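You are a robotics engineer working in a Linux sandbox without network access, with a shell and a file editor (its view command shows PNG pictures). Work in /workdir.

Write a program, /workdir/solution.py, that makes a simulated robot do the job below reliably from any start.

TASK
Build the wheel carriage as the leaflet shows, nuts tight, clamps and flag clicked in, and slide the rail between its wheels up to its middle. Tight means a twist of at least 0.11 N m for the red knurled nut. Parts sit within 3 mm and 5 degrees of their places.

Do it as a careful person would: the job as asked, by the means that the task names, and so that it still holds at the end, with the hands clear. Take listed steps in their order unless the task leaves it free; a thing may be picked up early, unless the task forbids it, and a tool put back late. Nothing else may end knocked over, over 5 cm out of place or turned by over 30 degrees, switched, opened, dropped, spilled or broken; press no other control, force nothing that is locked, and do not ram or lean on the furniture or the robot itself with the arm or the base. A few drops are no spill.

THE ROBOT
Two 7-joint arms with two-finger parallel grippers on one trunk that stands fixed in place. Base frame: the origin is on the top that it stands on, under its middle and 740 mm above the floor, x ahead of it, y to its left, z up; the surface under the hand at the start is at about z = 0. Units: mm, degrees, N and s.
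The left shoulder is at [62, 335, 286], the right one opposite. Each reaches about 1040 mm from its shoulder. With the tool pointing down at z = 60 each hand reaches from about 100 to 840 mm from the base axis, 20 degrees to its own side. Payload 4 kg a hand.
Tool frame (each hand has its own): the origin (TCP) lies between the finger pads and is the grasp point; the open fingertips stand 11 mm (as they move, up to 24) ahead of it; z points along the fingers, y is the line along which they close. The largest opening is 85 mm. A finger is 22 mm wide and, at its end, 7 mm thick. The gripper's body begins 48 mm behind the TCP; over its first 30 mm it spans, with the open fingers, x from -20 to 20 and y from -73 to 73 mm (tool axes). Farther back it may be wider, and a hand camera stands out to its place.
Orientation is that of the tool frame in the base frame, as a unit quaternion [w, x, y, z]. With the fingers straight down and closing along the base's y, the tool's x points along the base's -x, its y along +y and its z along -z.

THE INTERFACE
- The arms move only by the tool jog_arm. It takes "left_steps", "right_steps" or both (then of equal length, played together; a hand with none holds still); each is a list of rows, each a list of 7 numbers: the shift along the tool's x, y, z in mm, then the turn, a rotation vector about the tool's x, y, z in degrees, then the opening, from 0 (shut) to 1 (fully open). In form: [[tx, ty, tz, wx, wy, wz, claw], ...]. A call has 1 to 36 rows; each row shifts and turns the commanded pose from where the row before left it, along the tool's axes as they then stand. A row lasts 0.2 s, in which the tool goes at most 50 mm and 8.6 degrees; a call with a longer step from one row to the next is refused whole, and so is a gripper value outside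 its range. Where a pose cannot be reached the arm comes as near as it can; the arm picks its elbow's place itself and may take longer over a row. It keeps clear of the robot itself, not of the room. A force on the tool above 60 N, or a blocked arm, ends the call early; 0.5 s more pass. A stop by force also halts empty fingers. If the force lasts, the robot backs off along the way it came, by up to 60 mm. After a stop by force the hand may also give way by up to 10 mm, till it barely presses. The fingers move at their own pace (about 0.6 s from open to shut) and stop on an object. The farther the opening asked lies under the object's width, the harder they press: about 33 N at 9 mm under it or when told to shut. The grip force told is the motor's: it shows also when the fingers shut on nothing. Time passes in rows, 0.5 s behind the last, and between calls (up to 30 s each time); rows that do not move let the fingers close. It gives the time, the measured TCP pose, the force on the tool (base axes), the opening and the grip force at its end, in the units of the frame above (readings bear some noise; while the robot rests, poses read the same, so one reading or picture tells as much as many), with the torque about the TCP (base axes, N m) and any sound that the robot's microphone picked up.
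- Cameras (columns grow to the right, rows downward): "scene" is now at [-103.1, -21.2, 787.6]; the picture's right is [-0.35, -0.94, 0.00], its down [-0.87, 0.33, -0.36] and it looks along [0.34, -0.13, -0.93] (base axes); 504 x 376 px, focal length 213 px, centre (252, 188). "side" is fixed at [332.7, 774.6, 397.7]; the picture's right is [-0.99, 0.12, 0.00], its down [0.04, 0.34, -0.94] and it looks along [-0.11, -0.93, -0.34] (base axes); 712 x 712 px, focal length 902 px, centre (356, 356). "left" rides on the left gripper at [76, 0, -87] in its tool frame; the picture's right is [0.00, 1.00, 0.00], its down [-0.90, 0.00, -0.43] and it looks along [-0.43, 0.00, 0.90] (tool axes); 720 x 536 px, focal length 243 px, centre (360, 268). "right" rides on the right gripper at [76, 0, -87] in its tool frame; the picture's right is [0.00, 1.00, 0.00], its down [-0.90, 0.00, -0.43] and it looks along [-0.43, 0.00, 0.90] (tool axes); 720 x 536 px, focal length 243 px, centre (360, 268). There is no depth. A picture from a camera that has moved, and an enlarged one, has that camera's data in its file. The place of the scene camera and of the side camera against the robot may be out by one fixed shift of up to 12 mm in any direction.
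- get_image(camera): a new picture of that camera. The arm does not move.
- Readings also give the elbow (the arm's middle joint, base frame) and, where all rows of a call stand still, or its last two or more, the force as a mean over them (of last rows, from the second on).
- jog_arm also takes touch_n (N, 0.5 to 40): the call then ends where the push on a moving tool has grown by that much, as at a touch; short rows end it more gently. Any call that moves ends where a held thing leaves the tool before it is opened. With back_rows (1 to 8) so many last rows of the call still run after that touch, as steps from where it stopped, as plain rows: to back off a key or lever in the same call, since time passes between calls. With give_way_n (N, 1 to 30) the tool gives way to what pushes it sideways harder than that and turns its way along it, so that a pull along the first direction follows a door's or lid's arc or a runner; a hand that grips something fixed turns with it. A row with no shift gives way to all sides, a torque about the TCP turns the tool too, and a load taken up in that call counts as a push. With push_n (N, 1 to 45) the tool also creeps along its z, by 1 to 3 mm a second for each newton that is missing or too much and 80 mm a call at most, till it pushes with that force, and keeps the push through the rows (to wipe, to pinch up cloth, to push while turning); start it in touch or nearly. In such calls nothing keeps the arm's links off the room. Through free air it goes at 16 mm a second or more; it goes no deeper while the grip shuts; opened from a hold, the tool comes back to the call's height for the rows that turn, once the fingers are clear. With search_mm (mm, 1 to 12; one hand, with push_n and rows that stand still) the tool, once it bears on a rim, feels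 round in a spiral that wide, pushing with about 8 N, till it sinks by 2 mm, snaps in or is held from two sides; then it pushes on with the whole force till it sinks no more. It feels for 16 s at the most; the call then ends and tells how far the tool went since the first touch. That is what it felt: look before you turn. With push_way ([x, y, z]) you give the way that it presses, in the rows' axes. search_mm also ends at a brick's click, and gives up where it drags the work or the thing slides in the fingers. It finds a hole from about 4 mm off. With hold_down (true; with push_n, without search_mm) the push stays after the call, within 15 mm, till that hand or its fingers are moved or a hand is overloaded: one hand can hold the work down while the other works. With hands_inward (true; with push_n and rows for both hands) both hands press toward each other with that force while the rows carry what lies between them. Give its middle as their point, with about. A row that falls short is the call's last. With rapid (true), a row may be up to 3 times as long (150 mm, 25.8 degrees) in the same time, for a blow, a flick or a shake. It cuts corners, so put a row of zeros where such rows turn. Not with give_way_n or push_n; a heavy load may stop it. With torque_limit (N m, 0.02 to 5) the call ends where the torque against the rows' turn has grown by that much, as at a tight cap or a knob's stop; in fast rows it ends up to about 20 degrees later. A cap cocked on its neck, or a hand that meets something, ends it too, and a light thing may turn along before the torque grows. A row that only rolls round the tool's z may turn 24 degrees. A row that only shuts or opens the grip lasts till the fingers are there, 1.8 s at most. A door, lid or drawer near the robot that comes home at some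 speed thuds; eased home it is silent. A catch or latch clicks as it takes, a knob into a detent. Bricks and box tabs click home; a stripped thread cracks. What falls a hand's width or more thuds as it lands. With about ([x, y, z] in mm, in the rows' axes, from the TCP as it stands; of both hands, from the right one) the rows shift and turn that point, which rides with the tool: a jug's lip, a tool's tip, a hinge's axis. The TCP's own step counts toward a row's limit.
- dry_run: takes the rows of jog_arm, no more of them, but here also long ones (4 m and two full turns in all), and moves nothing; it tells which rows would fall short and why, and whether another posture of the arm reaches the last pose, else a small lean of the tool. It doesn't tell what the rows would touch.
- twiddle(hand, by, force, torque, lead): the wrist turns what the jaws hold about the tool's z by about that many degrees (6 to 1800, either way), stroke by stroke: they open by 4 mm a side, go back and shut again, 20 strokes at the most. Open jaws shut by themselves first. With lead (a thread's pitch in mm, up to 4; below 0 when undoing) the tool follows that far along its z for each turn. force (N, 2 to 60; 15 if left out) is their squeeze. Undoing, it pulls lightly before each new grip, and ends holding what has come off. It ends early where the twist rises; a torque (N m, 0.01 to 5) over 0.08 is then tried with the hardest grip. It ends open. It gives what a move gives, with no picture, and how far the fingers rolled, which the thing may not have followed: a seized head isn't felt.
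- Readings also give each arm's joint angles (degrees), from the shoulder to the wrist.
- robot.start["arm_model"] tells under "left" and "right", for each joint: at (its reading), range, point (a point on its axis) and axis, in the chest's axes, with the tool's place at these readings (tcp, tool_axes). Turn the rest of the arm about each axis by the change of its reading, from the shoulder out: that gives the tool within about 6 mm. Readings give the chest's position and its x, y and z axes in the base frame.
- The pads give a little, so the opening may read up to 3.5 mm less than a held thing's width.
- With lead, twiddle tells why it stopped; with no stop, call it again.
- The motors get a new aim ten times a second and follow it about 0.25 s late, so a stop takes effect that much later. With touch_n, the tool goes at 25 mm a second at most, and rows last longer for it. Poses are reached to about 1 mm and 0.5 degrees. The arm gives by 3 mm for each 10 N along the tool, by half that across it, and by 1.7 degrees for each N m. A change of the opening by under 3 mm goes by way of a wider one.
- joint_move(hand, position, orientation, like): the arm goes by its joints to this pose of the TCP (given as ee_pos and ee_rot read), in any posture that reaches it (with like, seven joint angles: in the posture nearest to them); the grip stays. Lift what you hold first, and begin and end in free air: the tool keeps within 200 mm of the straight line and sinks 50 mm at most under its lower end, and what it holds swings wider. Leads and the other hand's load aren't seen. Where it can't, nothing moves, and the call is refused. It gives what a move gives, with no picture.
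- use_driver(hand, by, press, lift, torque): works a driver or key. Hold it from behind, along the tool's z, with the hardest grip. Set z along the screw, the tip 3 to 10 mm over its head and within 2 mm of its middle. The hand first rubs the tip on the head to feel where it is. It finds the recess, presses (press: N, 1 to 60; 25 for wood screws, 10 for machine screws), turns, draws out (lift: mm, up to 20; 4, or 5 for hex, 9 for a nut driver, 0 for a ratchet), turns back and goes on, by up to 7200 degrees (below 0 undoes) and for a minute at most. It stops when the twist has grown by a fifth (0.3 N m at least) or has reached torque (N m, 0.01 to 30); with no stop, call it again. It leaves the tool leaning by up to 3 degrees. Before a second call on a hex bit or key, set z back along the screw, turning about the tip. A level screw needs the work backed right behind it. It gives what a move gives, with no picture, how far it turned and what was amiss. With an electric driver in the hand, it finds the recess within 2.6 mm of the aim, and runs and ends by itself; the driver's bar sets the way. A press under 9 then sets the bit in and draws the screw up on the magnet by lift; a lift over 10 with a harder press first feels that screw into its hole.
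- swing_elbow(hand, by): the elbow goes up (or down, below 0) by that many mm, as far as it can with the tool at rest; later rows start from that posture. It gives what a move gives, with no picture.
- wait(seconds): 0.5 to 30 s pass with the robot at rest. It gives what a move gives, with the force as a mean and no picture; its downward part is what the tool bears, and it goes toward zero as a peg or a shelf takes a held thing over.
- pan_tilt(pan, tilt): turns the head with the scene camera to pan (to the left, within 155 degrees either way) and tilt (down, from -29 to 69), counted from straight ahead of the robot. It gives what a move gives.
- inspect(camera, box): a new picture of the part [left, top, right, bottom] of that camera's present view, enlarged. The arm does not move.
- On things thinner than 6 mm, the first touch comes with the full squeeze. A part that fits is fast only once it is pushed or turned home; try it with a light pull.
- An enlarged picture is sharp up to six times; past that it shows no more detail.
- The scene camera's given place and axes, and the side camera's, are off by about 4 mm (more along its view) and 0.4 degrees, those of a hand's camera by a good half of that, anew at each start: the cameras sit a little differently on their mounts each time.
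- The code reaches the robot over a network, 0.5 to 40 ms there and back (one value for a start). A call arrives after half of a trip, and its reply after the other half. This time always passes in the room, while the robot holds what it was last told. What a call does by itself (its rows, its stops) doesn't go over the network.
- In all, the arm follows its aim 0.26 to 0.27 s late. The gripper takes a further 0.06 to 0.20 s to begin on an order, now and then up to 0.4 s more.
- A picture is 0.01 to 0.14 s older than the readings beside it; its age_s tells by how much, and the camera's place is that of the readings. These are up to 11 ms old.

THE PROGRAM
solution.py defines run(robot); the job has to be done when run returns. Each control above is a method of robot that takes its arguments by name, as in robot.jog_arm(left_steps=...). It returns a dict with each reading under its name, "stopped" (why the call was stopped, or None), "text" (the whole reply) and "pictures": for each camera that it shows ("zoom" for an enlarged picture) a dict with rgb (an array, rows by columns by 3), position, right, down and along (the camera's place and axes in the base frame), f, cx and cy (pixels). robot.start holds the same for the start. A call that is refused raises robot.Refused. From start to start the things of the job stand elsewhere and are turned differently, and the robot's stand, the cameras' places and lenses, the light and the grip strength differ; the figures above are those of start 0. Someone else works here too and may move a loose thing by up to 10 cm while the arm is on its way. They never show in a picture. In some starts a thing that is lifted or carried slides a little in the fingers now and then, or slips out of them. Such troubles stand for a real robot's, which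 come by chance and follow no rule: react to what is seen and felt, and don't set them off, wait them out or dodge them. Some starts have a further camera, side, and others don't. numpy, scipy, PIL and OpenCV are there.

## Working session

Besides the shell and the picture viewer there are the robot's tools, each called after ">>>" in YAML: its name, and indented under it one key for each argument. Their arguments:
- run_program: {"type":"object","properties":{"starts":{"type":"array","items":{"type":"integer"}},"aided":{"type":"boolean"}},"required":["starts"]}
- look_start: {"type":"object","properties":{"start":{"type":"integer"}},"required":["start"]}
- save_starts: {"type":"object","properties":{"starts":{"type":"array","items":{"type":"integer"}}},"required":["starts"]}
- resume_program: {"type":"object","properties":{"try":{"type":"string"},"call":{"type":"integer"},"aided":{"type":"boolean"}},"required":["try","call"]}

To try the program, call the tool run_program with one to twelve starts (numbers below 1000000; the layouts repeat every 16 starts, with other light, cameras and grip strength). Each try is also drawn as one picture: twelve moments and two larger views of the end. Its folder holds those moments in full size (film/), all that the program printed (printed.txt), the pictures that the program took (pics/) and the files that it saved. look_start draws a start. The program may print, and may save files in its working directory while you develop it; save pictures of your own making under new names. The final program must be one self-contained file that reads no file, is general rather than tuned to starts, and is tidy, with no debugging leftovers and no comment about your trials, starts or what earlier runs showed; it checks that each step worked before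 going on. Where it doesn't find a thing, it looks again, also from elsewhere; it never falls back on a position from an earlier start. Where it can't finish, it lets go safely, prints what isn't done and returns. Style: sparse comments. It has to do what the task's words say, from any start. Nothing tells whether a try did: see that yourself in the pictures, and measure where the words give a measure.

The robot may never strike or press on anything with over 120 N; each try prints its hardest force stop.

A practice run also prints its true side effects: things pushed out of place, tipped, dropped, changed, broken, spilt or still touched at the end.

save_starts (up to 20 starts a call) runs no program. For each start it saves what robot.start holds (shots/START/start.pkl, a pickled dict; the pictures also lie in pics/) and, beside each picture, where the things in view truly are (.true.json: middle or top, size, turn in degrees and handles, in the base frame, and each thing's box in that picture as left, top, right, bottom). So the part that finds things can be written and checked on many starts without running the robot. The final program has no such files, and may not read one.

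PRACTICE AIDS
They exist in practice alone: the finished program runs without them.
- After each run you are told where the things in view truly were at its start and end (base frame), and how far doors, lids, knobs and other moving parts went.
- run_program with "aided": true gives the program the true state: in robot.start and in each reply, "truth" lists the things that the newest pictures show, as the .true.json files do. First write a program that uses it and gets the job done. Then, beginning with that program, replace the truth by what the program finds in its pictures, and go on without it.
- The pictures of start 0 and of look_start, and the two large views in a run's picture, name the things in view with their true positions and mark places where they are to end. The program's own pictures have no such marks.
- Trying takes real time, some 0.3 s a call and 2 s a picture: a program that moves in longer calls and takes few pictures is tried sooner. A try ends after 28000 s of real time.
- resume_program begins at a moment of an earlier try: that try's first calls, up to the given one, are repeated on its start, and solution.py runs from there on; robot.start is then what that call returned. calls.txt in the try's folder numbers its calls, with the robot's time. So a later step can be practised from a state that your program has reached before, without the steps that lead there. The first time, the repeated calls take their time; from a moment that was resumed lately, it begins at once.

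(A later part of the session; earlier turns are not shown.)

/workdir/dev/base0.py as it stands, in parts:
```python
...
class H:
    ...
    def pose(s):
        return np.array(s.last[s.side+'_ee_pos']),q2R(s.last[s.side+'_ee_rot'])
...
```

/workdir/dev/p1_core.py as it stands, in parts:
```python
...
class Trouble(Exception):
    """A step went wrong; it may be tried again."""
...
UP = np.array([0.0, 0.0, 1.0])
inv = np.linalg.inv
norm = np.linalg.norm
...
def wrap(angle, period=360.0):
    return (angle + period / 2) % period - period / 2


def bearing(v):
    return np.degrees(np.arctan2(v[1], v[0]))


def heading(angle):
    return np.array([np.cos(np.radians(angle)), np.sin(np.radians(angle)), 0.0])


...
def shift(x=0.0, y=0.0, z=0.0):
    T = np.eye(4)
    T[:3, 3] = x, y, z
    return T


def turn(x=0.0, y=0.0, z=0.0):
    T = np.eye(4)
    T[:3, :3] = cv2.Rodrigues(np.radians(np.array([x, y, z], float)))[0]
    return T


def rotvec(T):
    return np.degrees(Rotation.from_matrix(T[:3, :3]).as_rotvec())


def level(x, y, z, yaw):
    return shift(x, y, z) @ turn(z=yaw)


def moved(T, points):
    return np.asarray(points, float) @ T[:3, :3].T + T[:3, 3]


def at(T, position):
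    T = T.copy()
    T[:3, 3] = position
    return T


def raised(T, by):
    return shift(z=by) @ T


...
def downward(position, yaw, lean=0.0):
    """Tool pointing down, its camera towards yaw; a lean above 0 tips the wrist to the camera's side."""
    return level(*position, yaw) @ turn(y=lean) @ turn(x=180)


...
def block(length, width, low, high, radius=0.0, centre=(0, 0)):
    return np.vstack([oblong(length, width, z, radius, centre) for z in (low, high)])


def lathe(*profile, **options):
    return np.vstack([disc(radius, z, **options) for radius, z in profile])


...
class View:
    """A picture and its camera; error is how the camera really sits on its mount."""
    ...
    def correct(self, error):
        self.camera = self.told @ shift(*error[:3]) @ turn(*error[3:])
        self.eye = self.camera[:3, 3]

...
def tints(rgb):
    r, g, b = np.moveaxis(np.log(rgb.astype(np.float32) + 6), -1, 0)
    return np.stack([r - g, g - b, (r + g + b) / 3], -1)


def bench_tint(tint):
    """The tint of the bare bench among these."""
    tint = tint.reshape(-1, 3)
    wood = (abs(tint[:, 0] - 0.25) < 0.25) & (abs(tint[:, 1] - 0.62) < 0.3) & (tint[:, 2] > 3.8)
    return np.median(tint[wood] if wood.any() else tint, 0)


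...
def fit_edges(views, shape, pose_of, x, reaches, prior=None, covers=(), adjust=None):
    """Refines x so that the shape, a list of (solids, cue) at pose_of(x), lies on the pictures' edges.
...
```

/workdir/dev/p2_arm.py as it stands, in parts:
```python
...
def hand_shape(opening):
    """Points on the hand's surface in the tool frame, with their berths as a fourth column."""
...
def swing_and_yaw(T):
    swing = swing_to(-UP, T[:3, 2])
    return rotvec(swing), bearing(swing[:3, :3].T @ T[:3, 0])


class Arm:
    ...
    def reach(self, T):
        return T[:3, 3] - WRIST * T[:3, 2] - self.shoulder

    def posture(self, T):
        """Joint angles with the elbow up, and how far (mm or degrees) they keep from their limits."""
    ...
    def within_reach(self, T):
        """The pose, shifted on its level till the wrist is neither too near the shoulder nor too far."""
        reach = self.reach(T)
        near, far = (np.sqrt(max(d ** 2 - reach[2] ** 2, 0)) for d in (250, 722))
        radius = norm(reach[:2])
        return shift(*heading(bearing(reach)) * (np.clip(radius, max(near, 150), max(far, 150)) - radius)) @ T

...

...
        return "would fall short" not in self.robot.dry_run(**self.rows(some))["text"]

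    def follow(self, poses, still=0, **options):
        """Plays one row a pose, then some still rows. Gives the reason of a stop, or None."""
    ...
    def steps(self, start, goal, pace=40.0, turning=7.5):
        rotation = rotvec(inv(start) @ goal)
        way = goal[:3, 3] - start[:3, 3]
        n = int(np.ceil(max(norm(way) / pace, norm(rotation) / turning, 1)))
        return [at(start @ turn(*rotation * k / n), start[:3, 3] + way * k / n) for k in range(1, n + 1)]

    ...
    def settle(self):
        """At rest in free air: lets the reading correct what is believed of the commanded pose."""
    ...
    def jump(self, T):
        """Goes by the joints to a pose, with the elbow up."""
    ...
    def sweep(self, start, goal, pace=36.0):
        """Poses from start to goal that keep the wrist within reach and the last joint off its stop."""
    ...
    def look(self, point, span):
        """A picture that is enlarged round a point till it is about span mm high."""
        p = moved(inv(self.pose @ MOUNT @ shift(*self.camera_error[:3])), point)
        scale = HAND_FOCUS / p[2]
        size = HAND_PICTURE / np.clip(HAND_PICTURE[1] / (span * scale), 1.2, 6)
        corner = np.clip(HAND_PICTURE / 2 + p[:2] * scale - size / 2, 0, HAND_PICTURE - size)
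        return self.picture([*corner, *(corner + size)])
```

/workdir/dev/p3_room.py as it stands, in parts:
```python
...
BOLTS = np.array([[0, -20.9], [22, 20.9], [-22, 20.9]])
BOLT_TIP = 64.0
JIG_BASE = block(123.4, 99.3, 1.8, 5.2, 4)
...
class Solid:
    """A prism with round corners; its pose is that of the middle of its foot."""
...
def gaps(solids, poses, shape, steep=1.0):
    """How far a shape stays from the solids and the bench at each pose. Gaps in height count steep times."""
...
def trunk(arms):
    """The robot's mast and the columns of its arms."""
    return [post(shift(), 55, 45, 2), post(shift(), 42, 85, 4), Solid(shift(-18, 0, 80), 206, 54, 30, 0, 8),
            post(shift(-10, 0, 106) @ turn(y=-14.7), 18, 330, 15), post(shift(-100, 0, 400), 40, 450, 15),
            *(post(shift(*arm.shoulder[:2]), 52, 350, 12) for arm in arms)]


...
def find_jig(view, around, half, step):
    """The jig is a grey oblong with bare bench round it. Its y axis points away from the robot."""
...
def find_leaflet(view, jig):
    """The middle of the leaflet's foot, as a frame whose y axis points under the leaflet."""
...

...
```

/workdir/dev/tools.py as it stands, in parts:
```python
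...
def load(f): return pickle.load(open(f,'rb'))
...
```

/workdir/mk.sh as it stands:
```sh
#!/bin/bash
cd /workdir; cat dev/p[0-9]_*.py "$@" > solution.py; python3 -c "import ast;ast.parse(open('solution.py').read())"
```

View /workdir/v/flat.png

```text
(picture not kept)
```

```bash
cd /workdir; python3 - <<'EOF'
s=open('dev/p3_room.py').read()
a=s.index('def leaflet_and_wall')
s=s[:a]+'''def leaflet_and_wall(foot, jig):
    return [Solid(foot @ turn(x=-31) @ shift(y=100), 440, 200, 325, 0, 4),
            Solid(at(jig, foot[:3, 3]) @ shift(y=295), 3000, 200, 1500, 0, 10)]
'''
open('dev/p3_room.py','w').write(s)
EOF
cat > dev/p5_cell.py <<'EOF'

# ---------------------------------------------------------------- getting about

BOLT_SHAPES = [lathe((2.45, 20), (2.45, BOLT_TIP - 1), (1.55, BOLT_TIP), corners=16, centre=b) for b in BOLTS]


def shortage(have, want):
    return np.maximum(want - have, 0) / want


class Cell:
    """The two arms, what stands round them, and how they get about. One arm works while the other is parked."""

    def __init__(self, robot):
        self.robot = robot
        self.arms = [Arm(robot, "right"), Arm(robot, "left")]
        self.arm = self.arms[0]
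        self.fixed = trunk(self.arms)
        self.things, self.held = [], None
        self.jig = self.carriage = None

    def solids(self, but=None):
        """Everything that stands in the way, with the carriage as one block."""
        loose = [thing.solid for thing in self.things if thing is not but and thing is not self.held]
        return [*self.fixed, Solid(self.jig, 124, 100, 6), Solid(self.jig, 92, 70, 68), *loose]

    def shape(self, arm):
        hand = hand_shape(round(max(arm.opening, arm.width)))
        if self.held is None or arm is not self.arm:
            return hand
        points = moved(inv(self.held.hold), self.held.kind.skin)
        return np.vstack([hand, np.c_[points, np.zeros(len(points))]])

    def routes(self, arm, goal):
        """Clear ways to a pose, the lowest first."""
        start, solids, shape = arm.aim, self.solids(), self.shape(arm)
        wanted = min(15, gaps(solids, [start, goal], shape).min() - 3)
        for via in ([], [self.jig[:3, 3]]):
            for height in (0, 115, 150, 200, 260, 340, 430):
                a, b = (arm.within_reach(raised(T, height - T[2, 3])) if height > T[2, 3] else T for T in (start, goal))
                middle = [arm.within_reach(downward([*p[:2], max(height, 150)], bearing(p - arm.shoulder))) for p in via]
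                poses = arm.steps(start, a, 30) + [a] if a is not start else []
                for p, q in itertools.pairwise([a, *middle, b]):
                    poses += arm.sweep(p, q)
                poses += [b] + arm.steps(b, goal, 30) if b is not goal else []
                halves = [arm.steps(p, q, 20)[0] for p, q in itertools.pairwise([start, *poses])]
                if gaps(solids, poses + halves, shape).min() >= wanted:
                    yield poses

    def go(self, goal, then=(), arm=None):
        """Takes an arm to a pose from which it can go on through the poses then. False if there is no way."""
        arm = arm or self.arm
        for poses in itertools.islice(self.routes(arm, goal), 0, 5, 2):
            if arm.can_follow(poses, then):
                last = arm.steps([arm.aim, *poses][-2], goal, 12, 4)
                arm.parked = False
                stopped = arm.follow(poses[:-1] + last, 1)
                if stopped:
                    raise Trouble(f"the {arm.side} arm was stopped on its way: {stopped}")
                arm.settle()
                return True
        return False

    def park(self, arm):
        spots = [downward(at(shift(), [*arm.shoulder[:2], 450])[:3, 3] + 175 * heading(a), a)
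                 for a in arm.sign * np.array([100, 70, 45, 20, 0, -25])]
        wall = self.jig[:3, 1]
        room = gaps(self.fixed, [shift(*100 * wall) @ T for T in spots], hand_shape(85))
        for k in np.argsort(-np.minimum(room, 0), kind="stable"):
            if arm.parked or self.go(spots[k], arm=arm):
                if abs(arm.joints[2]) > 60 or arm.joints[1] < -50:
                    arm.jump(arm.aim)
                arm.parked = True
                return
        raise Trouble(f"the {arm.side} arm finds no way to its rest")

    def use(self, arm):
        if arm is not self.arm:
            self.park(self.arm)
            self.arm = arm

    def usable(self):
        return [self.arm] if self.held else self.arms

    def effort(self, arm, poses):
        """A price for working through these poses, or None if the arm cannot."""
        margin = min(arm.posture(T)[1] for T in poses)
        if margin < 0:
            return None
        turning = abs(wrap(bearing(poses[0][:2, 0]) - bearing(arm.aim[:2, 0])))
        return 2 * shortage(margin, 25) + (turning / 400 if arm is self.arm else 2.5)

    def take_best(self, options):
        """Goes to the first pose of the cheapest option (price, arm, poses, ...) that is within reach."""
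        options = list(options)
        for _ in range(10):
            if not options:
                break
            best = min(options, key=lambda option: option[0])
            _, arm, poses, *_ = best
            self.use(arm)
            if self.go(poses[0], poses[1:]):
                return best

            def likeness(other):
                return (other[1] is arm) * (0.3 + 3 * np.exp(-norm(rotvec(inv(other[2][0]) @ poses[0])) / 25))

            options = [(other[0] + likeness(other), *other[1:]) for other in options if other is not best]
        return None

    def view_from(self, point, distance, yaw=None, aside=40.0, arms=None):
        """Brings a hand camera to bear on a point, from the side of yaw if that can be."""
        options = []
        for arm in arms or self.usable():
            outward = bearing(point - arm.shoulder)
            poses = [(abs(swing) / 25 + (0 if yaw is None else abs(wrap(a - yaw)) / 25),
                      shift(*point) @ turn(*swing * heading(outward + 90)) @ downward([0, 0, 0], a) @ shift(-aside, 0, -distance))
                     for a in (yaw or 0) + np.arange(0, 360, 30) for swing in (0, -12, 12, -25, 25, -38)]
            poses = [(price + effort, T) for price, T in poses if (effort := self.effort(arm, [T])) is not None]
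            if poses:
                room = gaps(self.solids(), [T for _, T in poses], self.shape(arm))
                options += [(price + 3 * shortage(gap, 25), arm, [T]) for (price, T), gap in zip(poses, room) if gap > 5]
        return self.take_best(options) is not None

    def find_workplace(self):
        picture = self.robot.start["pictures"]["scene"]
        for pan in (-25, 25, 0, None):
            view = View(picture)
            self.jig = find_jig(view, np.array([400, 0]), (340, 600), 4)
            foot = None if self.jig is None else find_leaflet(view, self.jig)
            if foot is not None:
                self.fixed += leaflet_and_wall(foot, self.jig)
                return
            if pan is not None:
                for arm in self.arms:
                    arm.follow(arm.sweep(arm.aim, arm.within_reach(at(arm.aim, [*(arm.aim[:2, 3] + arm.shoulder[:2]) / 2, 480]))))
                self.robot.pan_tilt(pan=pan, tilt=65)
                picture = self.robot.get_image(camera="scene")["pictures"]["scene"]
        raise Trouble("the jig and the leaflet are not to be seen")

    def calibrate(self, arm):
        """Finds the jig and how the arm's camera sits, from pictures taken round the jig."""
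        views, outward = [], bearing(self.jig[:3, 3] - arm.shoulder)
        for yaw, distance, aside in ((110, 135, 60), (35, 110, 15), (-35, 135, 60), (-110, 110, 15)):
            if self.view_from(self.jig[:3, 3] + 20 * UP, distance, outward + arm.sign * -yaw, aside, [arm]):
                views.append(arm.look(self.jig[:3, 3] + 15 * UP, 200))
                if len(views) == 1 and self.carriage is None:
                    arm.bench = bench_tint(tints(views[0].rgb))
                    seen = find_jig(views[0], self.jig[:2, 3], (110, 110), 1.5)
                    self.jig = self.jig if seen is None else seen
        if len(views) < 3:
            return False

        def adjust(x):
            for view in views:
                view.correct(x[3:])

        fits = [fit_edges(views, [([JIG_BASE], "grey"), (BOLT_SHAPES, "light")], lambda x: level(x[0], x[1], 0, x[2]),
                          [*self.jig[:2, 3], bearing(self.jig[:2, 0]) + flip, *np.zeros(6)], [5, 2.5, 1, 0.5],
                          lambda x: np.r_[x[3:6] / 5, x[6:] / 0.6], adjust=adjust) for flip in (0, 180)]
        x, share = max(fits, key=lambda fit: fit[1])
        if share < 0.5:
            return False
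        arm.camera_error = x[3:]
        arm.bench = bench_tint(tints(views[0].rgb))
        self.carriage = level(x[0], x[1], 0, x[2])
        self.jig = level(x[0], x[1], 0, wrap(x[2] + 90, 180) - 90)
        return True
EOF
python3 - <<'EOF'
s=open('/workdir/dev/p2_arm.py').read()
s=s.replace('''    def can_follow(self, poses):
        some = poses[::-(len(poses) // 36 + 1)][::-1]
''','''    def can_follow(self, poses, then=()):
        some = poses[::-(len(poses) // (36 - len(then)) + 1)][::-1] + list(then)
''')
open('/workdir/dev/p2_arm.py','w').write(s)
EOF
cat > dev/log.py <<'EOF'

# dev logging
import pickle as _pk, time as _time, os as _os, traceback as _tb
np.set_printoptions(precision=1, suppress=True, linewidth=200)
_LOG = open('log.txt', 'w', buffering=1)
_N = {'call': 0, 'pic': 0, 't': 0.0, 't0': _time.time()}
def log(*a):
    print(f"[{_N['call']} {_N['t']:.0f}s]", *a, file=_LOG)
def keep(name, view, **more):
    d = {k: v for k, v in view.__dict__.items() if k not in ('maps', 'rgb')}
    d['jpg'] = cv2.imencode('.png', view.rgb[..., ::-1])[1]; d.update(more)
    _pk.dump(d, open(name + '.pkl', 'wb'))
class Spy:
    def __init__(self, robot):
        self._r = robot; self.truth = None
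    def __getattr__(self, name):
        f = getattr(self._r, name)
        if name in ('start', 'Refused'): return f
        def call(**k):
            _N['call'] += 1
            try: r = f(**k)
            except Exception as e:
                log('REFUSED', name, str(e)[:200]); raise
            _N['t'] = r.get('time_s', _N['t'])
            if r.get('truth'): self.truth = r['truth']['things'] if isinstance(r['truth'], dict) else r['truth']
            t = r['text']
            if name == 'dry_run':
                if 'would fall short' in t: log('dry', list(k)[0], t[:260].replace('\n', ' '))
            else:
                extra = [l for l in t.split('\n') if l and not l.startswith(('left_', 'right_', 'chest', 'head', 'time_s', 'left joints', 'right joints'))]
                extra = [l for l in extra if "row's line" not in l]
                if extra and name not in ('inspect', 'get_image'): log(name, ' | '.join(extra)[:300])
            return r
        return call
def _traced(cls, name, after):
    f = getattr(cls, name)
    def g(self, *a, **k):
        r = f(self, *a, **k); after(self, r, *a, **k); return r
    setattr(cls, name, g)
def _pic(arm, view, *a, **k):
    _N['pic'] += 1; keep(f"v{_N['pic']:03d}", view, truth=arm.robot.truth, width=arm.width, side=arm.side, call=_N['call']); view.name = f"v{_N['pic']:03d}"
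_traced(Arm, 'picture', _pic)
def ps(T):
    s, y = swing_and_yaw(T); return f"{T[:3,3]} yaw {y:.0f} swing {norm(s):.0f}"
def _go(cell, r, goal, then=(), arm=None):
    a = arm or cell.arm
    log('go', a.side, ps(goal), r, 'off', a.pose[:3,3]-goal[:3,3], 'J', a.joints.round().astype(int))
_traced(Cell, 'go', _go)
EOF
cat > dev/x5.py <<'EOF'

def run(robot):
    robot = Spy(robot); c = Cell(robot); c.find_workplace(); log('jig', c.jig[:2,3], bearing(c.jig[:2,0]))
    c.park(c.arms[0]) if abs(c.arms[0].joints[2]) > 60 or c.arms[0].joints[1] < -50 else None
    c.arm = c.arms[0]
    order = sorted(c.arms, key=lambda a: -norm(a.shoulder - c.jig[:3,3]))
    c.arm = order[1]
    c.park(order[0]) if abs(order[0].joints[2]) > 60 or order[0].joints[1] < -50 else None
    for a in order:
        ok = c.calibrate(a); print(a.side, ok, np.round(c.jig[:2,3],2).tolist(), round(bearing(c.jig[:2,0]),2), np.round(a.camera_error,2).tolist(), _N['t'])
    seen = []
    for u, v in ((-230,-110),(-230,110),(0,110),(230,110),(230,-110),(0,-110)):
        p = moved(c.jig, [u,v,0])
        if c.view_from(p, 230):
            view = c.arm.look(p, 340); log('survey', u, v, view.name)
            for t in robot.truth:
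                if not any(norm(np.array(t['centre']) - s['centre']) < 5 for s in seen) and norm(np.array(t['centre'])-c.jig[:3,3]) < 500: seen.append(t)
        else: print('no view', u, v)
    _pk.dump(dict(jig=c.jig, seen=seen, err={a.side: a.camera_error for a in c.arms}, fixed=[s.corners for s in c.fixed]), open('world.pkl','wb'))
    done = set()
    for t in sorted(seen, key=lambda t: t['centre'][1]):
        if t['name'] in ('belt clamp','sensor flag','top plate','slotted rail') or (t['name'] in ('round spacer','hex spacer','guide wheel','red knurled nut') and t['name'] not in done):
            done.add(t['name']); p = np.array(t['centre']); big = t['name'] in ('top plate','slotted rail')
            c.arm.opening = 40
            if c.view_from(p, 130 if big else 90, aside=0):
                view = c.arm.look(p, 250 if big else 150); log('hover', t['name'], view.name, t['centre'], t['tilt'])
                if t['name'] in ('belt clamp','sensor flag') and (t['tilt'] > 1 or abs(t['foot_top_z'][0]-6) > 0.6):
                    if c.view_from(p, 90, bearing(c.arm.aim[:2,0])+90, aside=0):
                        view = c.arm.look(p, 150); log('hover2', t['name'], view.name, t['centre'], t['tilt'])
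            else: print('no view', t['name'], p)
    print(len(seen), 'things', _N, _time.time()-_N['t0'])
EOF
./mk.sh dev/log.py dev/x5.py
```

```text
(no output)
```

>>> run_program:
  starts: [0,1,9,15]
  aided: true

```text
start 0: the program crashed; ended at 1 s after 18 calls; force stops 0; side effects: none; picture: runs/017_start0/film.png
truly, at the start (base frame, mm): round spacer middle [105.0, -145.0, 5.0], turned -13.0 degrees; guide wheel middle [204.0, 130.0, 5.0], turned 12.0 degrees; round spacer middle [368.0, -171.0, 5.0], turned -142.0 degrees; round spacer middle [150.0, 101.0, 5.0], turned -128.0 degrees; guide wheel middle [302.0, 150.0, 5.0], turned -77.0 degrees; round spacer middle [221.0, -101.0, 5.0], turned 37.0 degrees; guide wheel middle [197.0, 193.0, 5.0], turned -104.0 degrees; round spacer middle [298.0, 272.0, 5.0], turned -90.0 degrees; hex spacer middle [136.0, 154.0, 5.0], turned -16.0 degrees; top plate middle [267.0, -190.0, 18.0], turned -87.0 degrees; slotted rail middle [391.0, 28.0, 10.0], turned -95.0 degrees; red knurled nut middle [153.0, -44.0, 6.0], turned -106.0 degrees; red knurled nut middle [133.0, -90.0, 6.0], turned 38.0 degrees; red knurled nut middle [160.0, -203.0, 6.0], turned -102.0 degrees; belt clamp middle [254.0, -256.0, 16.0], turned -87.0 degrees; belt clamp middle [256.0, -291.0, 16.0], turned -87.0 degrees
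truly, at the end (base frame, mm): round spacer middle [105.0, -145.0, 5.0], turned -13.0 degrees; guide wheel middle [204.0, 130.0, 5.0], turned 12.0 degrees; round spacer middle [368.0, -171.0, 5.0], turned -142.0 degrees; round spacer middle [150.0, 101.0, 5.0], turned -128.0 degrees; guide wheel middle [302.0, 150.0, 5.0], turned -77.0 degrees; round spacer middle [221.0, -101.0, 5.0], turned 37.0 degrees; guide wheel middle [197.0, 193.0, 5.0], turned -104.0 degrees; round spacer middle [298.0, 272.0, 5.0], turned -90.0 degrees; hex spacer middle [136.0, 154.0, 5.0], turned -16.0 degrees; top plate middle [267.0, -190.0, 18.0], turned -87.0 degrees; slotted rail middle [391.0, 28.0, 10.0], turned -95.0 degrees; red knurled nut middle [153.0, -44.0, 6.0], turned -106.0 degrees; red knurled nut middle [133.0, -90.0, 6.0], turned 38.0 degrees; red knurled nut middle [160.0, -203.0, 6.0], turned -102.0 degrees; belt clamp middle [254.0, -256.0, 16.0], turned -87.0 degrees; belt clamp middle [256.0, -291.0, 16.0], turned -87.0 degrees
Traceback (most recent call last):
  File "solution.py", line 791, in run
    c.park(c.arms[0]) if abs(c.arms[0].joints[2]) > 60 or c.arms[0].joints[1] < -50 else None
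    ~~~~~~^^^^^^^^^^^
  File "solution.py", line 646, in park
    raise Trouble(f"the {arm.side} arm finds no way to its rest")
<run_path>.Trouble: the right arm finds no way to its rest

start 1: the program ran to its end; ended at 93 s after 75 calls; force stops 0; side effects: none; picture: runs/017_start1/film.png
truly, at the start (base frame, mm): round spacer middle [394.0, 139.0, 5.0], turned -9.0 degrees; guide wheel middle [269.0, 217.0, 5.0], turned -66.0 degrees; round spacer middle [236.0, 154.0, 5.0], turned -169.0 degrees; round spacer middle [342.0, 236.0, 5.0], turned 103.0 degrees; guide wheel middle [449.0, 207.0, 5.0], turned -67.0 degrees; round spacer middle [159.0, 256.0, 5.0], turned 151.0 degrees; guide wheel middle [202.0, 322.0, 5.0], turned -57.0 degrees; round spacer middle [117.0, 138.0, 5.0], turned 29.0 degrees; hex spacer middle [394.0, 33.0, 5.0], turned -174.0 degrees; top plate middle [422.0, -93.0, 18.0], turned -124.0 degrees; slotted rail middle [462.0, 75.0, 10.0], turned -89.0 degrees; red knurled nut middle [253.0, -51.0, 6.0], turned -58.0 degrees; red knurled nut middle [192.0, -3.0, 6.0], turned -105.0 degrees; red knurled nut middle [247.0, -98.0, 6.0], turned -124.0 degrees; belt clamp middle [372.0, -138.0, 16.0], turned -124.0 degrees; belt clamp middle [337.0, -163.0, 15.0], turned 50.0 degrees
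truly, at the end (base frame, mm): round spacer middle [394.0, 139.0, 5.0], turned -9.0 degrees; guide wheel middle [269.0, 217.0, 5.0], turned -66.0 degrees; round spacer middle [236.0, 154.0, 5.0], turned -169.0 degrees; round spacer middle [342.0, 236.0, 5.0], turned 103.0 degrees; guide wheel middle [449.0, 207.0, 5.0], turned -67.0 degrees; round spacer middle [159.0, 256.0, 5.0], turned 151.0 degrees; guide wheel middle [202.0, 322.0, 5.0], turned -57.0 degrees; round spacer middle [117.0, 138.0, 5.0], turned 29.0 degrees; hex spacer middle [394.0, 33.0, 5.0], turned -174.0 degrees; top plate middle [422.0, -93.0, 18.0], turned -124.0 degrees; slotted rail middle [462.0, 75.0, 10.0], turned -89.0 degrees; red knurled nut middle [253.0, -51.0, 6.0], turned -58.0 degrees; red knurled nut middle [192.0, -3.0, 6.0], turned -105.0 degrees; red knurled nut middle [247.0, -98.0, 6.0], turned -124.0 degrees; belt clamp middle [372.0, -138.0, 16.0], turned -124.0 degrees; belt clamp middle [337.0, -163.0, 15.0], turned 50.0 degrees
right True [295.29, 59.82] -89.83 [0.66, 1.55, -0.83, 0.31, -0.01, -0.28] 17.8
left True [294.2, 60.53] -90.05 [1.04, 1.86, -0.87, 0.34, 0.08, 0.22] 46.0
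16 things {'call': 75, 'pic': 23, 't': 93.1, 't0': 1797972953.2824526} 101.48590874671936

start 9: the program crashed; ended at 23 s after 16 calls; force stops 0; side effects: none; picture: runs/017_start9/film.png
truly, at the start (base frame, mm): round spacer middle [184.0, -514.0, 5.0], turned 58.0 degrees; guide wheel middle [221.0, -158.0, 5.0], turned -20.0 degrees; round spacer middle [288.0, -493.0, 5.0], turned -112.0 degrees; round spacer middle [320.0, -200.0, 5.0], turned 80.0 degrees; guide wheel middle [160.0, -132.0, 5.0], turned -33.0 degrees; round spacer middle [328.0, -414.0, 5.0], turned -153.0 degrees; guide wheel middle [186.0, -36.0, 5.0], turned -17.0 degrees; round spacer middle [213.0, -334.0, 5.0], turned 110.0 degrees; hex spacer middle [267.0, 17.0, 5.0], turned 129.0 degrees; top plate middle [472.0, -306.0, 18.0], turned -70.0 degrees; slotted rail middle [352.0, -142.0, 10.0], turned -46.0 degrees; red knurled nut middle [362.0, -382.0, 6.0], turned -155.0 degrees; red knurled nut middle [188.0, -458.0, 6.0], turned -37.0 degrees; red knurled nut middle [407.0, -477.0, 6.0], turned -12.0 degrees; belt clamp middle [480.0, -373.0, 16.0], turned -70.0 degrees; belt clamp middle [492.0, -406.0, 16.0], turned -70.0 degrees
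truly, at the end (base frame, mm): round spacer middle [184.0, -514.0, 5.0], turned 58.0 degrees; guide wheel middle [221.0, -158.0, 5.0], turned -20.0 degrees; round spacer middle [288.0, -493.0, 5.0], turned -112.0 degrees; round spacer middle [320.0, -200.0, 5.0], turned 80.0 degrees; guide wheel middle [160.0, -132.0, 5.0], turned -33.0 degrees; round spacer middle [328.0, -414.0, 5.0], turned -153.0 degrees; guide wheel middle [186.0, -36.0, 5.0], turned -17.0 degrees; round spacer middle [213.0, -334.0, 5.0], turned 110.0 degrees; hex spacer middle [267.0, 17.0, 5.0], turned 129.0 degrees; top plate middle [472.0, -306.0, 18.0], turned -70.0 degrees; slotted rail middle [352.0, -142.0, 10.0], turned -46.0 degrees; red knurled nut middle [362.0, -382.0, 6.0], turned -155.0 degrees; red knurled nut middle [188.0, -458.0, 6.0], turned -37.0 degrees; red knurled nut middle [407.0, -477.0, 6.0], turned -12.0 degrees; belt clamp middle [480.0, -373.0, 16.0], turned -70.0 degrees; belt clamp middle [492.0, -406.0, 16.0], turned -70.0 degrees
left True [271.27, -278.85] -45.07 [-2.24, 1.55, -2.53, -0.18, -0.12, -0.11] 18.0
Traceback (most recent call last):
  File "solution.py", line 797, in run
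    ok = c.calibrate(a); print(a.side, ok, np.round(c.jig[:2,3],2).tolist(), round(bearing(c.jig[:2,0]),2), np.round(a.camera_error,2).tolist(), _N['t'])
  File "solution.py", line 716, in calibrate
    if self.view_from(self.jig[:3, 3] + 20 * UP, distance, outward + arm.sign * -yaw, aside, [arm]):
       ~~~~~~~~~~~~~~^^^^^^^^^^^^^^^^^^^^^^^^^^^^^^^^^^^^^^^^^^^^^^^^^^^^^^^^^^^^^^^^^^^^^^^^^^^^^^
  File "solution.py", line 694, in view_from
    return self.take_best(options) is not None
           ~~~~~~~~~~~~~~^^^^^^^^^
  File "solution.py", line 672, in take_best
    self.use(arm)
    ~~~~~~~~^^^^^
  File "solution.py", line 650, in use
    self.park(self.arm)
    ~~~~~~~~~^^^^^^^^^^
  File "solution.py", line 641, in park
    if arm.parked or self.go(spots[k], arm=arm):
                     ~~~~~~~^^^^^^^^^^^^^^^^^^^
  File "solution.py", line 777, in g
    r = f(self, *a, **k); after(self, r, *a, **k); return r
  File "solution.py", line 630, in go
    raise Trouble(f"the {arm.side} arm was stopped on its way: {stopped}")
<run_path>.Trouble: the left arm was stopped on its way: stopped in row 15 (left hand): the arm was blocked (upper arm on something outside); the commanded pose is now the measured one

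start 15: the program crashed; ended at 1 s after 18 calls; force stops 0; side effects: none; picture: runs/017_start15/film.png
truly, at the start (base frame, mm): round spacer middle [375.0, -1.0, 5.0], turned -12.0 degrees; guide wheel middle [420.0, 297.0, 5.0], turned 32.0 degrees; round spacer middle [375.0, 333.0, 5.0], turned -62.0 degrees; round spacer middle [367.0, 283.0, 5.0], turned -127.0 degrees; guide wheel middle [461.0, 192.0, 5.0], turned -111.0 degrees; round spacer middle [587.0, 277.0, 5.0], turned -10.0 degrees; guide wheel middle [537.0, 265.0, 5.0], turned -170.0 degrees; round spacer middle [583.0, 376.0, 5.0], turned -41.0 degrees; hex spacer middle [243.0, 305.0, 5.0], turned 155.0 degrees; top plate middle [259.0, 54.0, 18.0], turned -156.0 degrees; slotted rail middle [487.0, 125.0, 10.0], turned -122.0 degrees; red knurled nut middle [165.0, 195.0, 6.0], turned -152.0 degrees; red knurled nut middle [216.0, 154.0, 6.0], turned -154.0 degrees; red knurled nut middle [122.0, 124.0, 6.0], turned -128.0 degrees; belt clamp middle [193.0, 42.0, 16.0], turned -156.0 degrees; belt clamp middle [161.0, 28.0, 16.0], turned -156.0 degrees
truly, at the end (base frame, mm): round spacer middle [375.0, -1.0, 5.0], turned -12.0 degrees; guide wheel middle [420.0, 297.0, 5.0], turned 32.0 degrees; round spacer middle [375.0, 333.0, 5.0], turned -62.0 degrees; round spacer middle [367.0, 283.0, 5.0], turned -127.0 degrees; guide wheel middle [461.0, 192.0, 5.0], turned -111.0 degrees; round spacer middle [587.0, 277.0, 5.0], turned -10.0 degrees; guide wheel middle [537.0, 265.0, 5.0], turned -170.0 degrees; round spacer middle [583.0, 376.0, 5.0], turned -41.0 degrees; hex spacer middle [243.0, 305.0, 5.0], turned 155.0 degrees; top plate middle [259.0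, 54.0, 18.0], turned -156.0 degrees; slotted rail middle [487.0, 125.0, 10.0], turned -122.0 degrees; red knurled nut middle [165.0, 195.0, 6.0], turned -152.0 degrees; red knurled nut middle [216.0, 154.0, 6.0], turned -154.0 degrees; red knurled nut middle [122.0, 124.0, 6.0], turned -128.0 degrees; belt clamp middle [193.0, 42.0, 16.0], turned -156.0 degrees; belt clamp middle [161.0, 28.0, 16.0], turned -156.0 degrees
Traceback (most recent call last):
  File "solution.py", line 797, in run
    ok = c.calibrate(a); print(a.side, ok, np.round(c.jig[:2,3],2).tolist(), round(bearing(c.jig[:2,0]),2), np.round(a.camera_error,2).tolist(), _N['t'])
  File "solution.py", line 716, in calibrate
    if self.view_from(self.jig[:3, 3] + 20 * UP, distance, outward + arm.sign * -yaw, aside, [arm]):
       ~~~~~~~~~~~~~~^^^^^^^^^^^^^^^^^^^^^^^^^^^^^^^^^^^^^^^^^^^^^^^^^^^^^^^^^^^^^^^^^^^^^^^^^^^^^^
  File "solution.py", line 694, in view_from
    return self.take_best(options) is not None
           ~~~~~~~~~~~~~~^^^^^^^^^
  File "solution.py", line 672, in take_best
    self.use(arm)
    ~~~~~~~~^^^^^
  File "solution.py", line 650, in use
    self.park(self.arm)
    ~~~~~~~~~^^^^^^^^^^
  File "solution.py", line 646, in park
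    raise Trouble(f"the {arm.side} arm finds no way to its rest")
<run_path>.Trouble: the left arm finds no way to its rest
```

```bash
cd /workdir; head -c 1500 runs/017_start0/log.txt; echo; echo ----; cat runs/017_start9/log.txt; echo ----; head -c 900 runs/017_start15/log.txt; echo; echo ---; cat runs/017_start1/log.txt | cut -c1-170; ls runs/017_start9/film; python3 - <<'EOF'
import pickle
for s in range(16):
    st=pickle.load(open(f'/workdir/shots/{s}/start.pkl','rb'))
    print(s,[round(x) for x in st['left_joint angles']],[round(x) for x in st['left_ee_pos']],[round(x) for x in st['right_joint angles']],[round(x) for x in st['right_ee_pos']])
EOF
```

```text
[0 0s] jig [240.  12.] -92.0
[1 0s] dry right_steps right hand would fall short: row 7, 8, 9, 10, 11, 12 (row 7: joint 6, 7 at its end (1 is at the shoulder); short by 7.0 mm and 1.0 degrees; another posture of the arm reaches the last pose)
[2 0s] dry right_steps right hand would fall short: row 7, 8, 9, 10, 11, 12 (row 7: joint 6, 7 at its end (1 is at the shoulder); short by 7.0 mm and 1.0 degrees; another posture of the arm reaches the last pose)
[3 0s] dry right_steps right hand would fall short: row 7, 8, 9, 10, 11, 12 (row 7: joint 6, 7 at its end (1 is at the shoulder); short by 7.0 mm and 1.0 degrees; another posture of the arm reaches the last pose)
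[3 0s] go right [  29.7 -502.4  450. ] yaw -100 swing 0 False off [ 379.5  144.4 -144.3] J [114 -40  76 101  39  90 138]
[4 0s] dry right_steps right hand would fall short: row 8, 9, 10, 11, 12, 13, 14, 15 (row 8: joint 6, 7 at its end (1 is at the shoulder); short by 18.0 mm and 6.0 degrees; another posture of the arm reaches the last pose)
[5 0s] dry right_steps right hand would fall short: row 8, 9, 10, 11, 12, 13, 14, 15 (row 8: joint 6, 7 at its end (1 is at the shoulder); short by 18.0 mm and 6.0 degrees; another posture of the arm reaches the last pose)
[6 0s] dry right_steps right hand would fall short: row 8, 9, 10, 11, 12, 13, 14, 15 (row 8: joint 6, 7 at its end (1 is at the shoulder); short by 18.0 mm and 6.0 degrees; another posture of the arm reaches the last pose)
[6 0s] go right [ 120.  -494.5  450. ] yaw
----
[0 0s] jig [ 272. -284.] -48.00000000000001
[2 4s] go right [  29.7 -502.4  450. ] yaw -100 swing 0 True off [-0.3 -0.5  0. ] J [-40 -25  29  95  12 106 -30]
[4 8s] go left [ 332. -285.  155.] yaw 179 swing 0 True off [-0.7 -0.2  0. ] J [ 69  59  10  38  -8  84 118]
[7 12s] go left [ 273.1 -262.1  130. ] yaw -106 swing 0 True off [ 1.  -0.6  0.1] J [ 80  53  24  58 -20  72  48]
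[10 15s] go left [ 220.4 -241.3  155. ] yaw -36 swing 0 True off [ 0.2 -0.2 -0.5] J [ 93  50  41  67 -32  74 -18]
[13 18s] go left [ 257.3 -285.9  130. ] yaw 39 swing 0 True off [ 0.2 -0.2  0.4] J [ 91  62  55  52 -46  83 -89]
[16 23s] jog_arm the left upper arm leant on something, up to 30 N | stops so far: 1 | stopped in row 15 (left hand): the arm was blocked (upper arm on something outside); the commanded pose is now the measured one
----
[0 0s] jig [320. 188.] -132.0
[1 0s] dry left_steps left hand would fall short: row 7, 8, 9, 10, 11, 12 (row 7: joint 6, 7 at its end (1 is at the shoulder); short by 13.0 mm and 2.0 degrees; another posture of the arm reaches the last pose)
[2 0s] dry left_steps left hand would fall short: row 7, 8, 9, 10, 11, 12 (row 7: joint 6, 7 at its end (1 is at the shoulder); short by 13.0 mm and 2.0 degrees; another posture of the arm reaches the last pose)
[3 0s] dry left_steps left hand would fall short: row 7, 8, 9, 10, 11, 12 (row 7: joint 6, 7 at its end (1 is at the shoulder); short by 13.0 mm and 2.0 degrees; another posture of the arm reaches the last pose)
[3 0s] go left [ 29.6 502.5 450. ] yaw 100 swing 0 False off [ 379.9 -144.8 -124.9] J [114 -39  75  98  38  93 139]
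[4 0s] dry left_steps left hand would fall short: row 8, 9, 10, 11, 12, 13, 14, 15 (row 8: joint 6, 7 at its end (1 is
---
[0 0s] jig [300.  52.] -92.0
[2 5s] go left [ 29.6 502.5 450. ] yaw 100 swing 0 True off [-0.2  0.1  0.1] J [  3 -40  33  95  23 117 -66]
[4 7s] go right [358.7  39.4 155. ] yaw 168 swing 0 True off [-0.7  0.2  0.4] J [ 32  34 -29  93  19  57 100]
[7 11s] go right [296.2  44.5 130. ] yaw 93 swing 0 True off [ 1.  -0.2  0.2] J [ 52  30  -8 102   5  48  30]
[10 15s] go right [240.2  36.2 155. ] yaw 23 swing 0 True off [ 0.7  1.1 -0.1] J [ 70  24   9 107  -5  49 -36]
[13 18s] go right [286.3  71.3 130. ] yaw -52 swing 0 True off [0.1 0.4 0.3] J [ 79  34  28  99 -20  52 -95]
[16 28s] go right [  29.6 -502.1  450. ] yaw -100 swing 0 True off [-0.5  0.9  1.3] J [-11 -34  34  95  20 113 -52]
[19 36s] go left [351.3  81.4 155. ] yaw -159 swing 0 True off [-1.2 -1.8  1.8] J [ 61  22  27 112 -14  49 132]
[22 40s] go left [293.7  74.7 130. ] yaw -84 swing 0 True off [-0.6 -0.3 -0.2] J [ 83  25  47 121 -26  44  65]
[25 43s] go left [237.1  74.3 155. ] yaw -14 swing 0 True off [ 0.5 -0.7  0.3] J [110  25  73 125 -32  51  -3]
[28 46s] go left [288.   46.7 130. ] yaw 61 swing 0 True off [ 0.3  0.5 -0.6] J [103  46  83 119 -52  66 -56]
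[31 49s] go left [210.2 241.4 226.8] yaw 60 swing 12 True off [-0.7 -1.3  0.2] J [114  27 116 129 -19  76 -46]
[32 49s] survey -230 -110 v009
[34 52s] go left [384.4 255.8 230. ] yaw 60 swing 0 True off [-0.1 -0.5 -0.2] J [ 76  24  85 114 -26  66 -40]
[35 52s] survey -230 110 v010
[37 54s] go left [384.2  25.8 230. ] yaw 60 swing 0 True off [-0.8  0.7 -1.3] J [ 88  39  76  95 -39  78 -66]
[38 54s] survey 0 110 v011
[40 57s] go left [ 384.  -204.2  230. ] yaw 60 swing 0 True off [ 0.7 -0.4 -1.1] J [ 80  57  67  49 -51  96 -96]
[41 57s] survey 230 110 v012
[43 60s] go left [ 164. -204.  230.] yaw 60 swing 0 True off [ 0.8 -0.2 -0.1] J [ 103   41   48   73  -30   79 -117]
[44 60s] survey 230 -110 v013
[46 63s] go left [164.2  26.  230. ] yaw 60 swing 0 True off [-1.2 -0.1 -0.5] J [ 121   10   57  116   -9   59 -119]
[47 63s] survey 0 -110 v014
[49 66s] go left [ 337. -163.  105.] yaw 60 swing 0 True off [-2.  -0.1 -0.9] J [ 83  51  44  78 -36  65 -95]
[50 66s] hover belt clamp v015 [337.0, -163.0, 15.0] 9
[53 75s] go left [ 337. -163.  105.] yaw 150 swing 0 True off [-0.4  0.3  0.5] J [ 48  48 -24  76  21  60 135]
[54 75s] hover2 belt clamp v016 [337.0, -163.0, 15.0] 9
[56 77s] go left [ 372. -138.  106.] yaw 180 swing 0 True off [-0.3  1.1  0.4] J [ 47  46 -18  77  15  59 113]
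[57 77s] hover belt clamp v017 [372.0, -138.0, 16.0] 0
[59 80s] go left [247. -98.  96.] yaw 180 swing 0 True off [ 0.8 -0.2 -0.6] J [ 55  37 -17  99  15  46 101]
[60 80s] hover red knurled nut v018 [247.0, -98.0, 6.0] 0
[62 82s] go left [422. -93. 148.] yaw 180 swing 0 True off [-0.9  0.   0.7] J [ 40  43 -18  76  14  64 121]
[63 82s] hover top plate v019 [422.0, -93.0, 18.0] 0
[65 84s] go left [394.  33.  95.] yaw 180 swing 0 True off [-1.4 -1.3  0.4] J [ 30  35 -18 103  15  44 125]
[66 84s] hover hex spacer v020 [394.0, 33.0, 5.0] 0
[68 86s] go left [462.  75. 140.] yaw -150 swing 0 True off [-0.7  0.   0.4] J [ 25  33 -11  95   8  53 111]
[69 86s] hover slotted rail v021 [462.0, 75.0, 10.0] 0
[71 90s] go left [122.3 120.1  93. ] yaw -150 swing 12 True off [-1.  -0.9  0.2] J [ 61  22 -15 133   8  38  66]
[72 90s] hover round spacer v022 [117.0, 138.0, 5.0] 0
[74 93s] go left [449. 207.  95.] yaw -150 swing 0 True off [-0.1  0.3 -0.2] J [  9  31 -12 111   9  39 124]
[75 93s] hover guide wheel v023 [449.0, 207.0, 5.0] 0
00_0s.png
01_0s.png
02_8s.png
03_8s.png
04_8s.png
05_15s.png
06_15s.png
07_23s.png
08_23s.png
09_23s.png
10_23s.png
11_23s.png
0 [18, 23, -22, 78, 9, 80, 140] [453, 81, 311] [114, -40, 76, 101, 39, 90, 138] [409, -358, 306]
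1 [34, 25, 68, 86, -23, 85, -146] [478, 405, 326] [6, 24, -33, 90, 14, 70, 138] [445, -115, 256]
2 [11, 36, -29, 70, 17, 78, 141] [536, 90, 259] [-51, 44, -93, 101, 44, 84, 132] [436, -325, 258]
3 [41, 25, -12, 80, 5, 75, 127] [375, -28, 278] [23, 13, 55, 101, -12, 71, -145] [404, -464, 282]
4 [48, 38, 2, 57, -2, 85, 134] [451, -88, 282] [-23, 25, 20, 85, -9, 71, -136] [443, -608, 252]
5 [25, 39, -18, 53, 11, 89, 141] [543, 21, 301] [118, -42, 77, 100, 40, 91, 136] [420, -345, 303]
6 [50, 24, 4, 86, -2, 70, 134] [376, -16, 250] [0, 30, 41, 80, -19, 78, -138] [506, -535, 270]
7 [53, 28, 0, 61, 0, 91, 128] [369, -74, 357] [-13, 7, 25, 94, -3, 79, -141] [357, -538, 334]
8 [-39, 31, -91, 91, 31, 90, 128] [404, 220, 342] [2, 22, -38, 83, 14, 80, 139] [443, -122, 312]
9 [42, 46, 12, 40, -8, 95, 145] [541, -54, 295] [-34, 22, 10, 81, -4, 78, -136] [412, -630, 302]
10 [41, 48, 3, 36, -2, 96, 141] [538, -74, 292] [-31, 20, 13, 87, -4, 74, -136] [400, -614, 287]
11 [7, 21, -28, 90, 10, 72, 143] [440, 132, 273] [-8, 21, -44, 96, 15, 70, 141] [428, -167, 264]
12 [41, 49, 1, 35, 0, 96, 140] [537, -80, 288] [-19, 20, 23, 84, -8, 77, -138] [431, -585, 298]
13 [-4, 13, -31, 92, 7, 77, 152] [417, 193, 318] [-27, 32, -68, 80, 29, 87, 141] [490, -236, 322]
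14 [42, 22, -5, 86, 2, 73, 133] [376, 5, 276] [-14, 26, 27, 82, -12, 76, -138] [468, -578, 276]
15 [114, -39, 75, 98, 38, 93, 139] [410, 358, 325] [45, 22, -1, 88, 0, 71, 134] [376, -9, 265]
```

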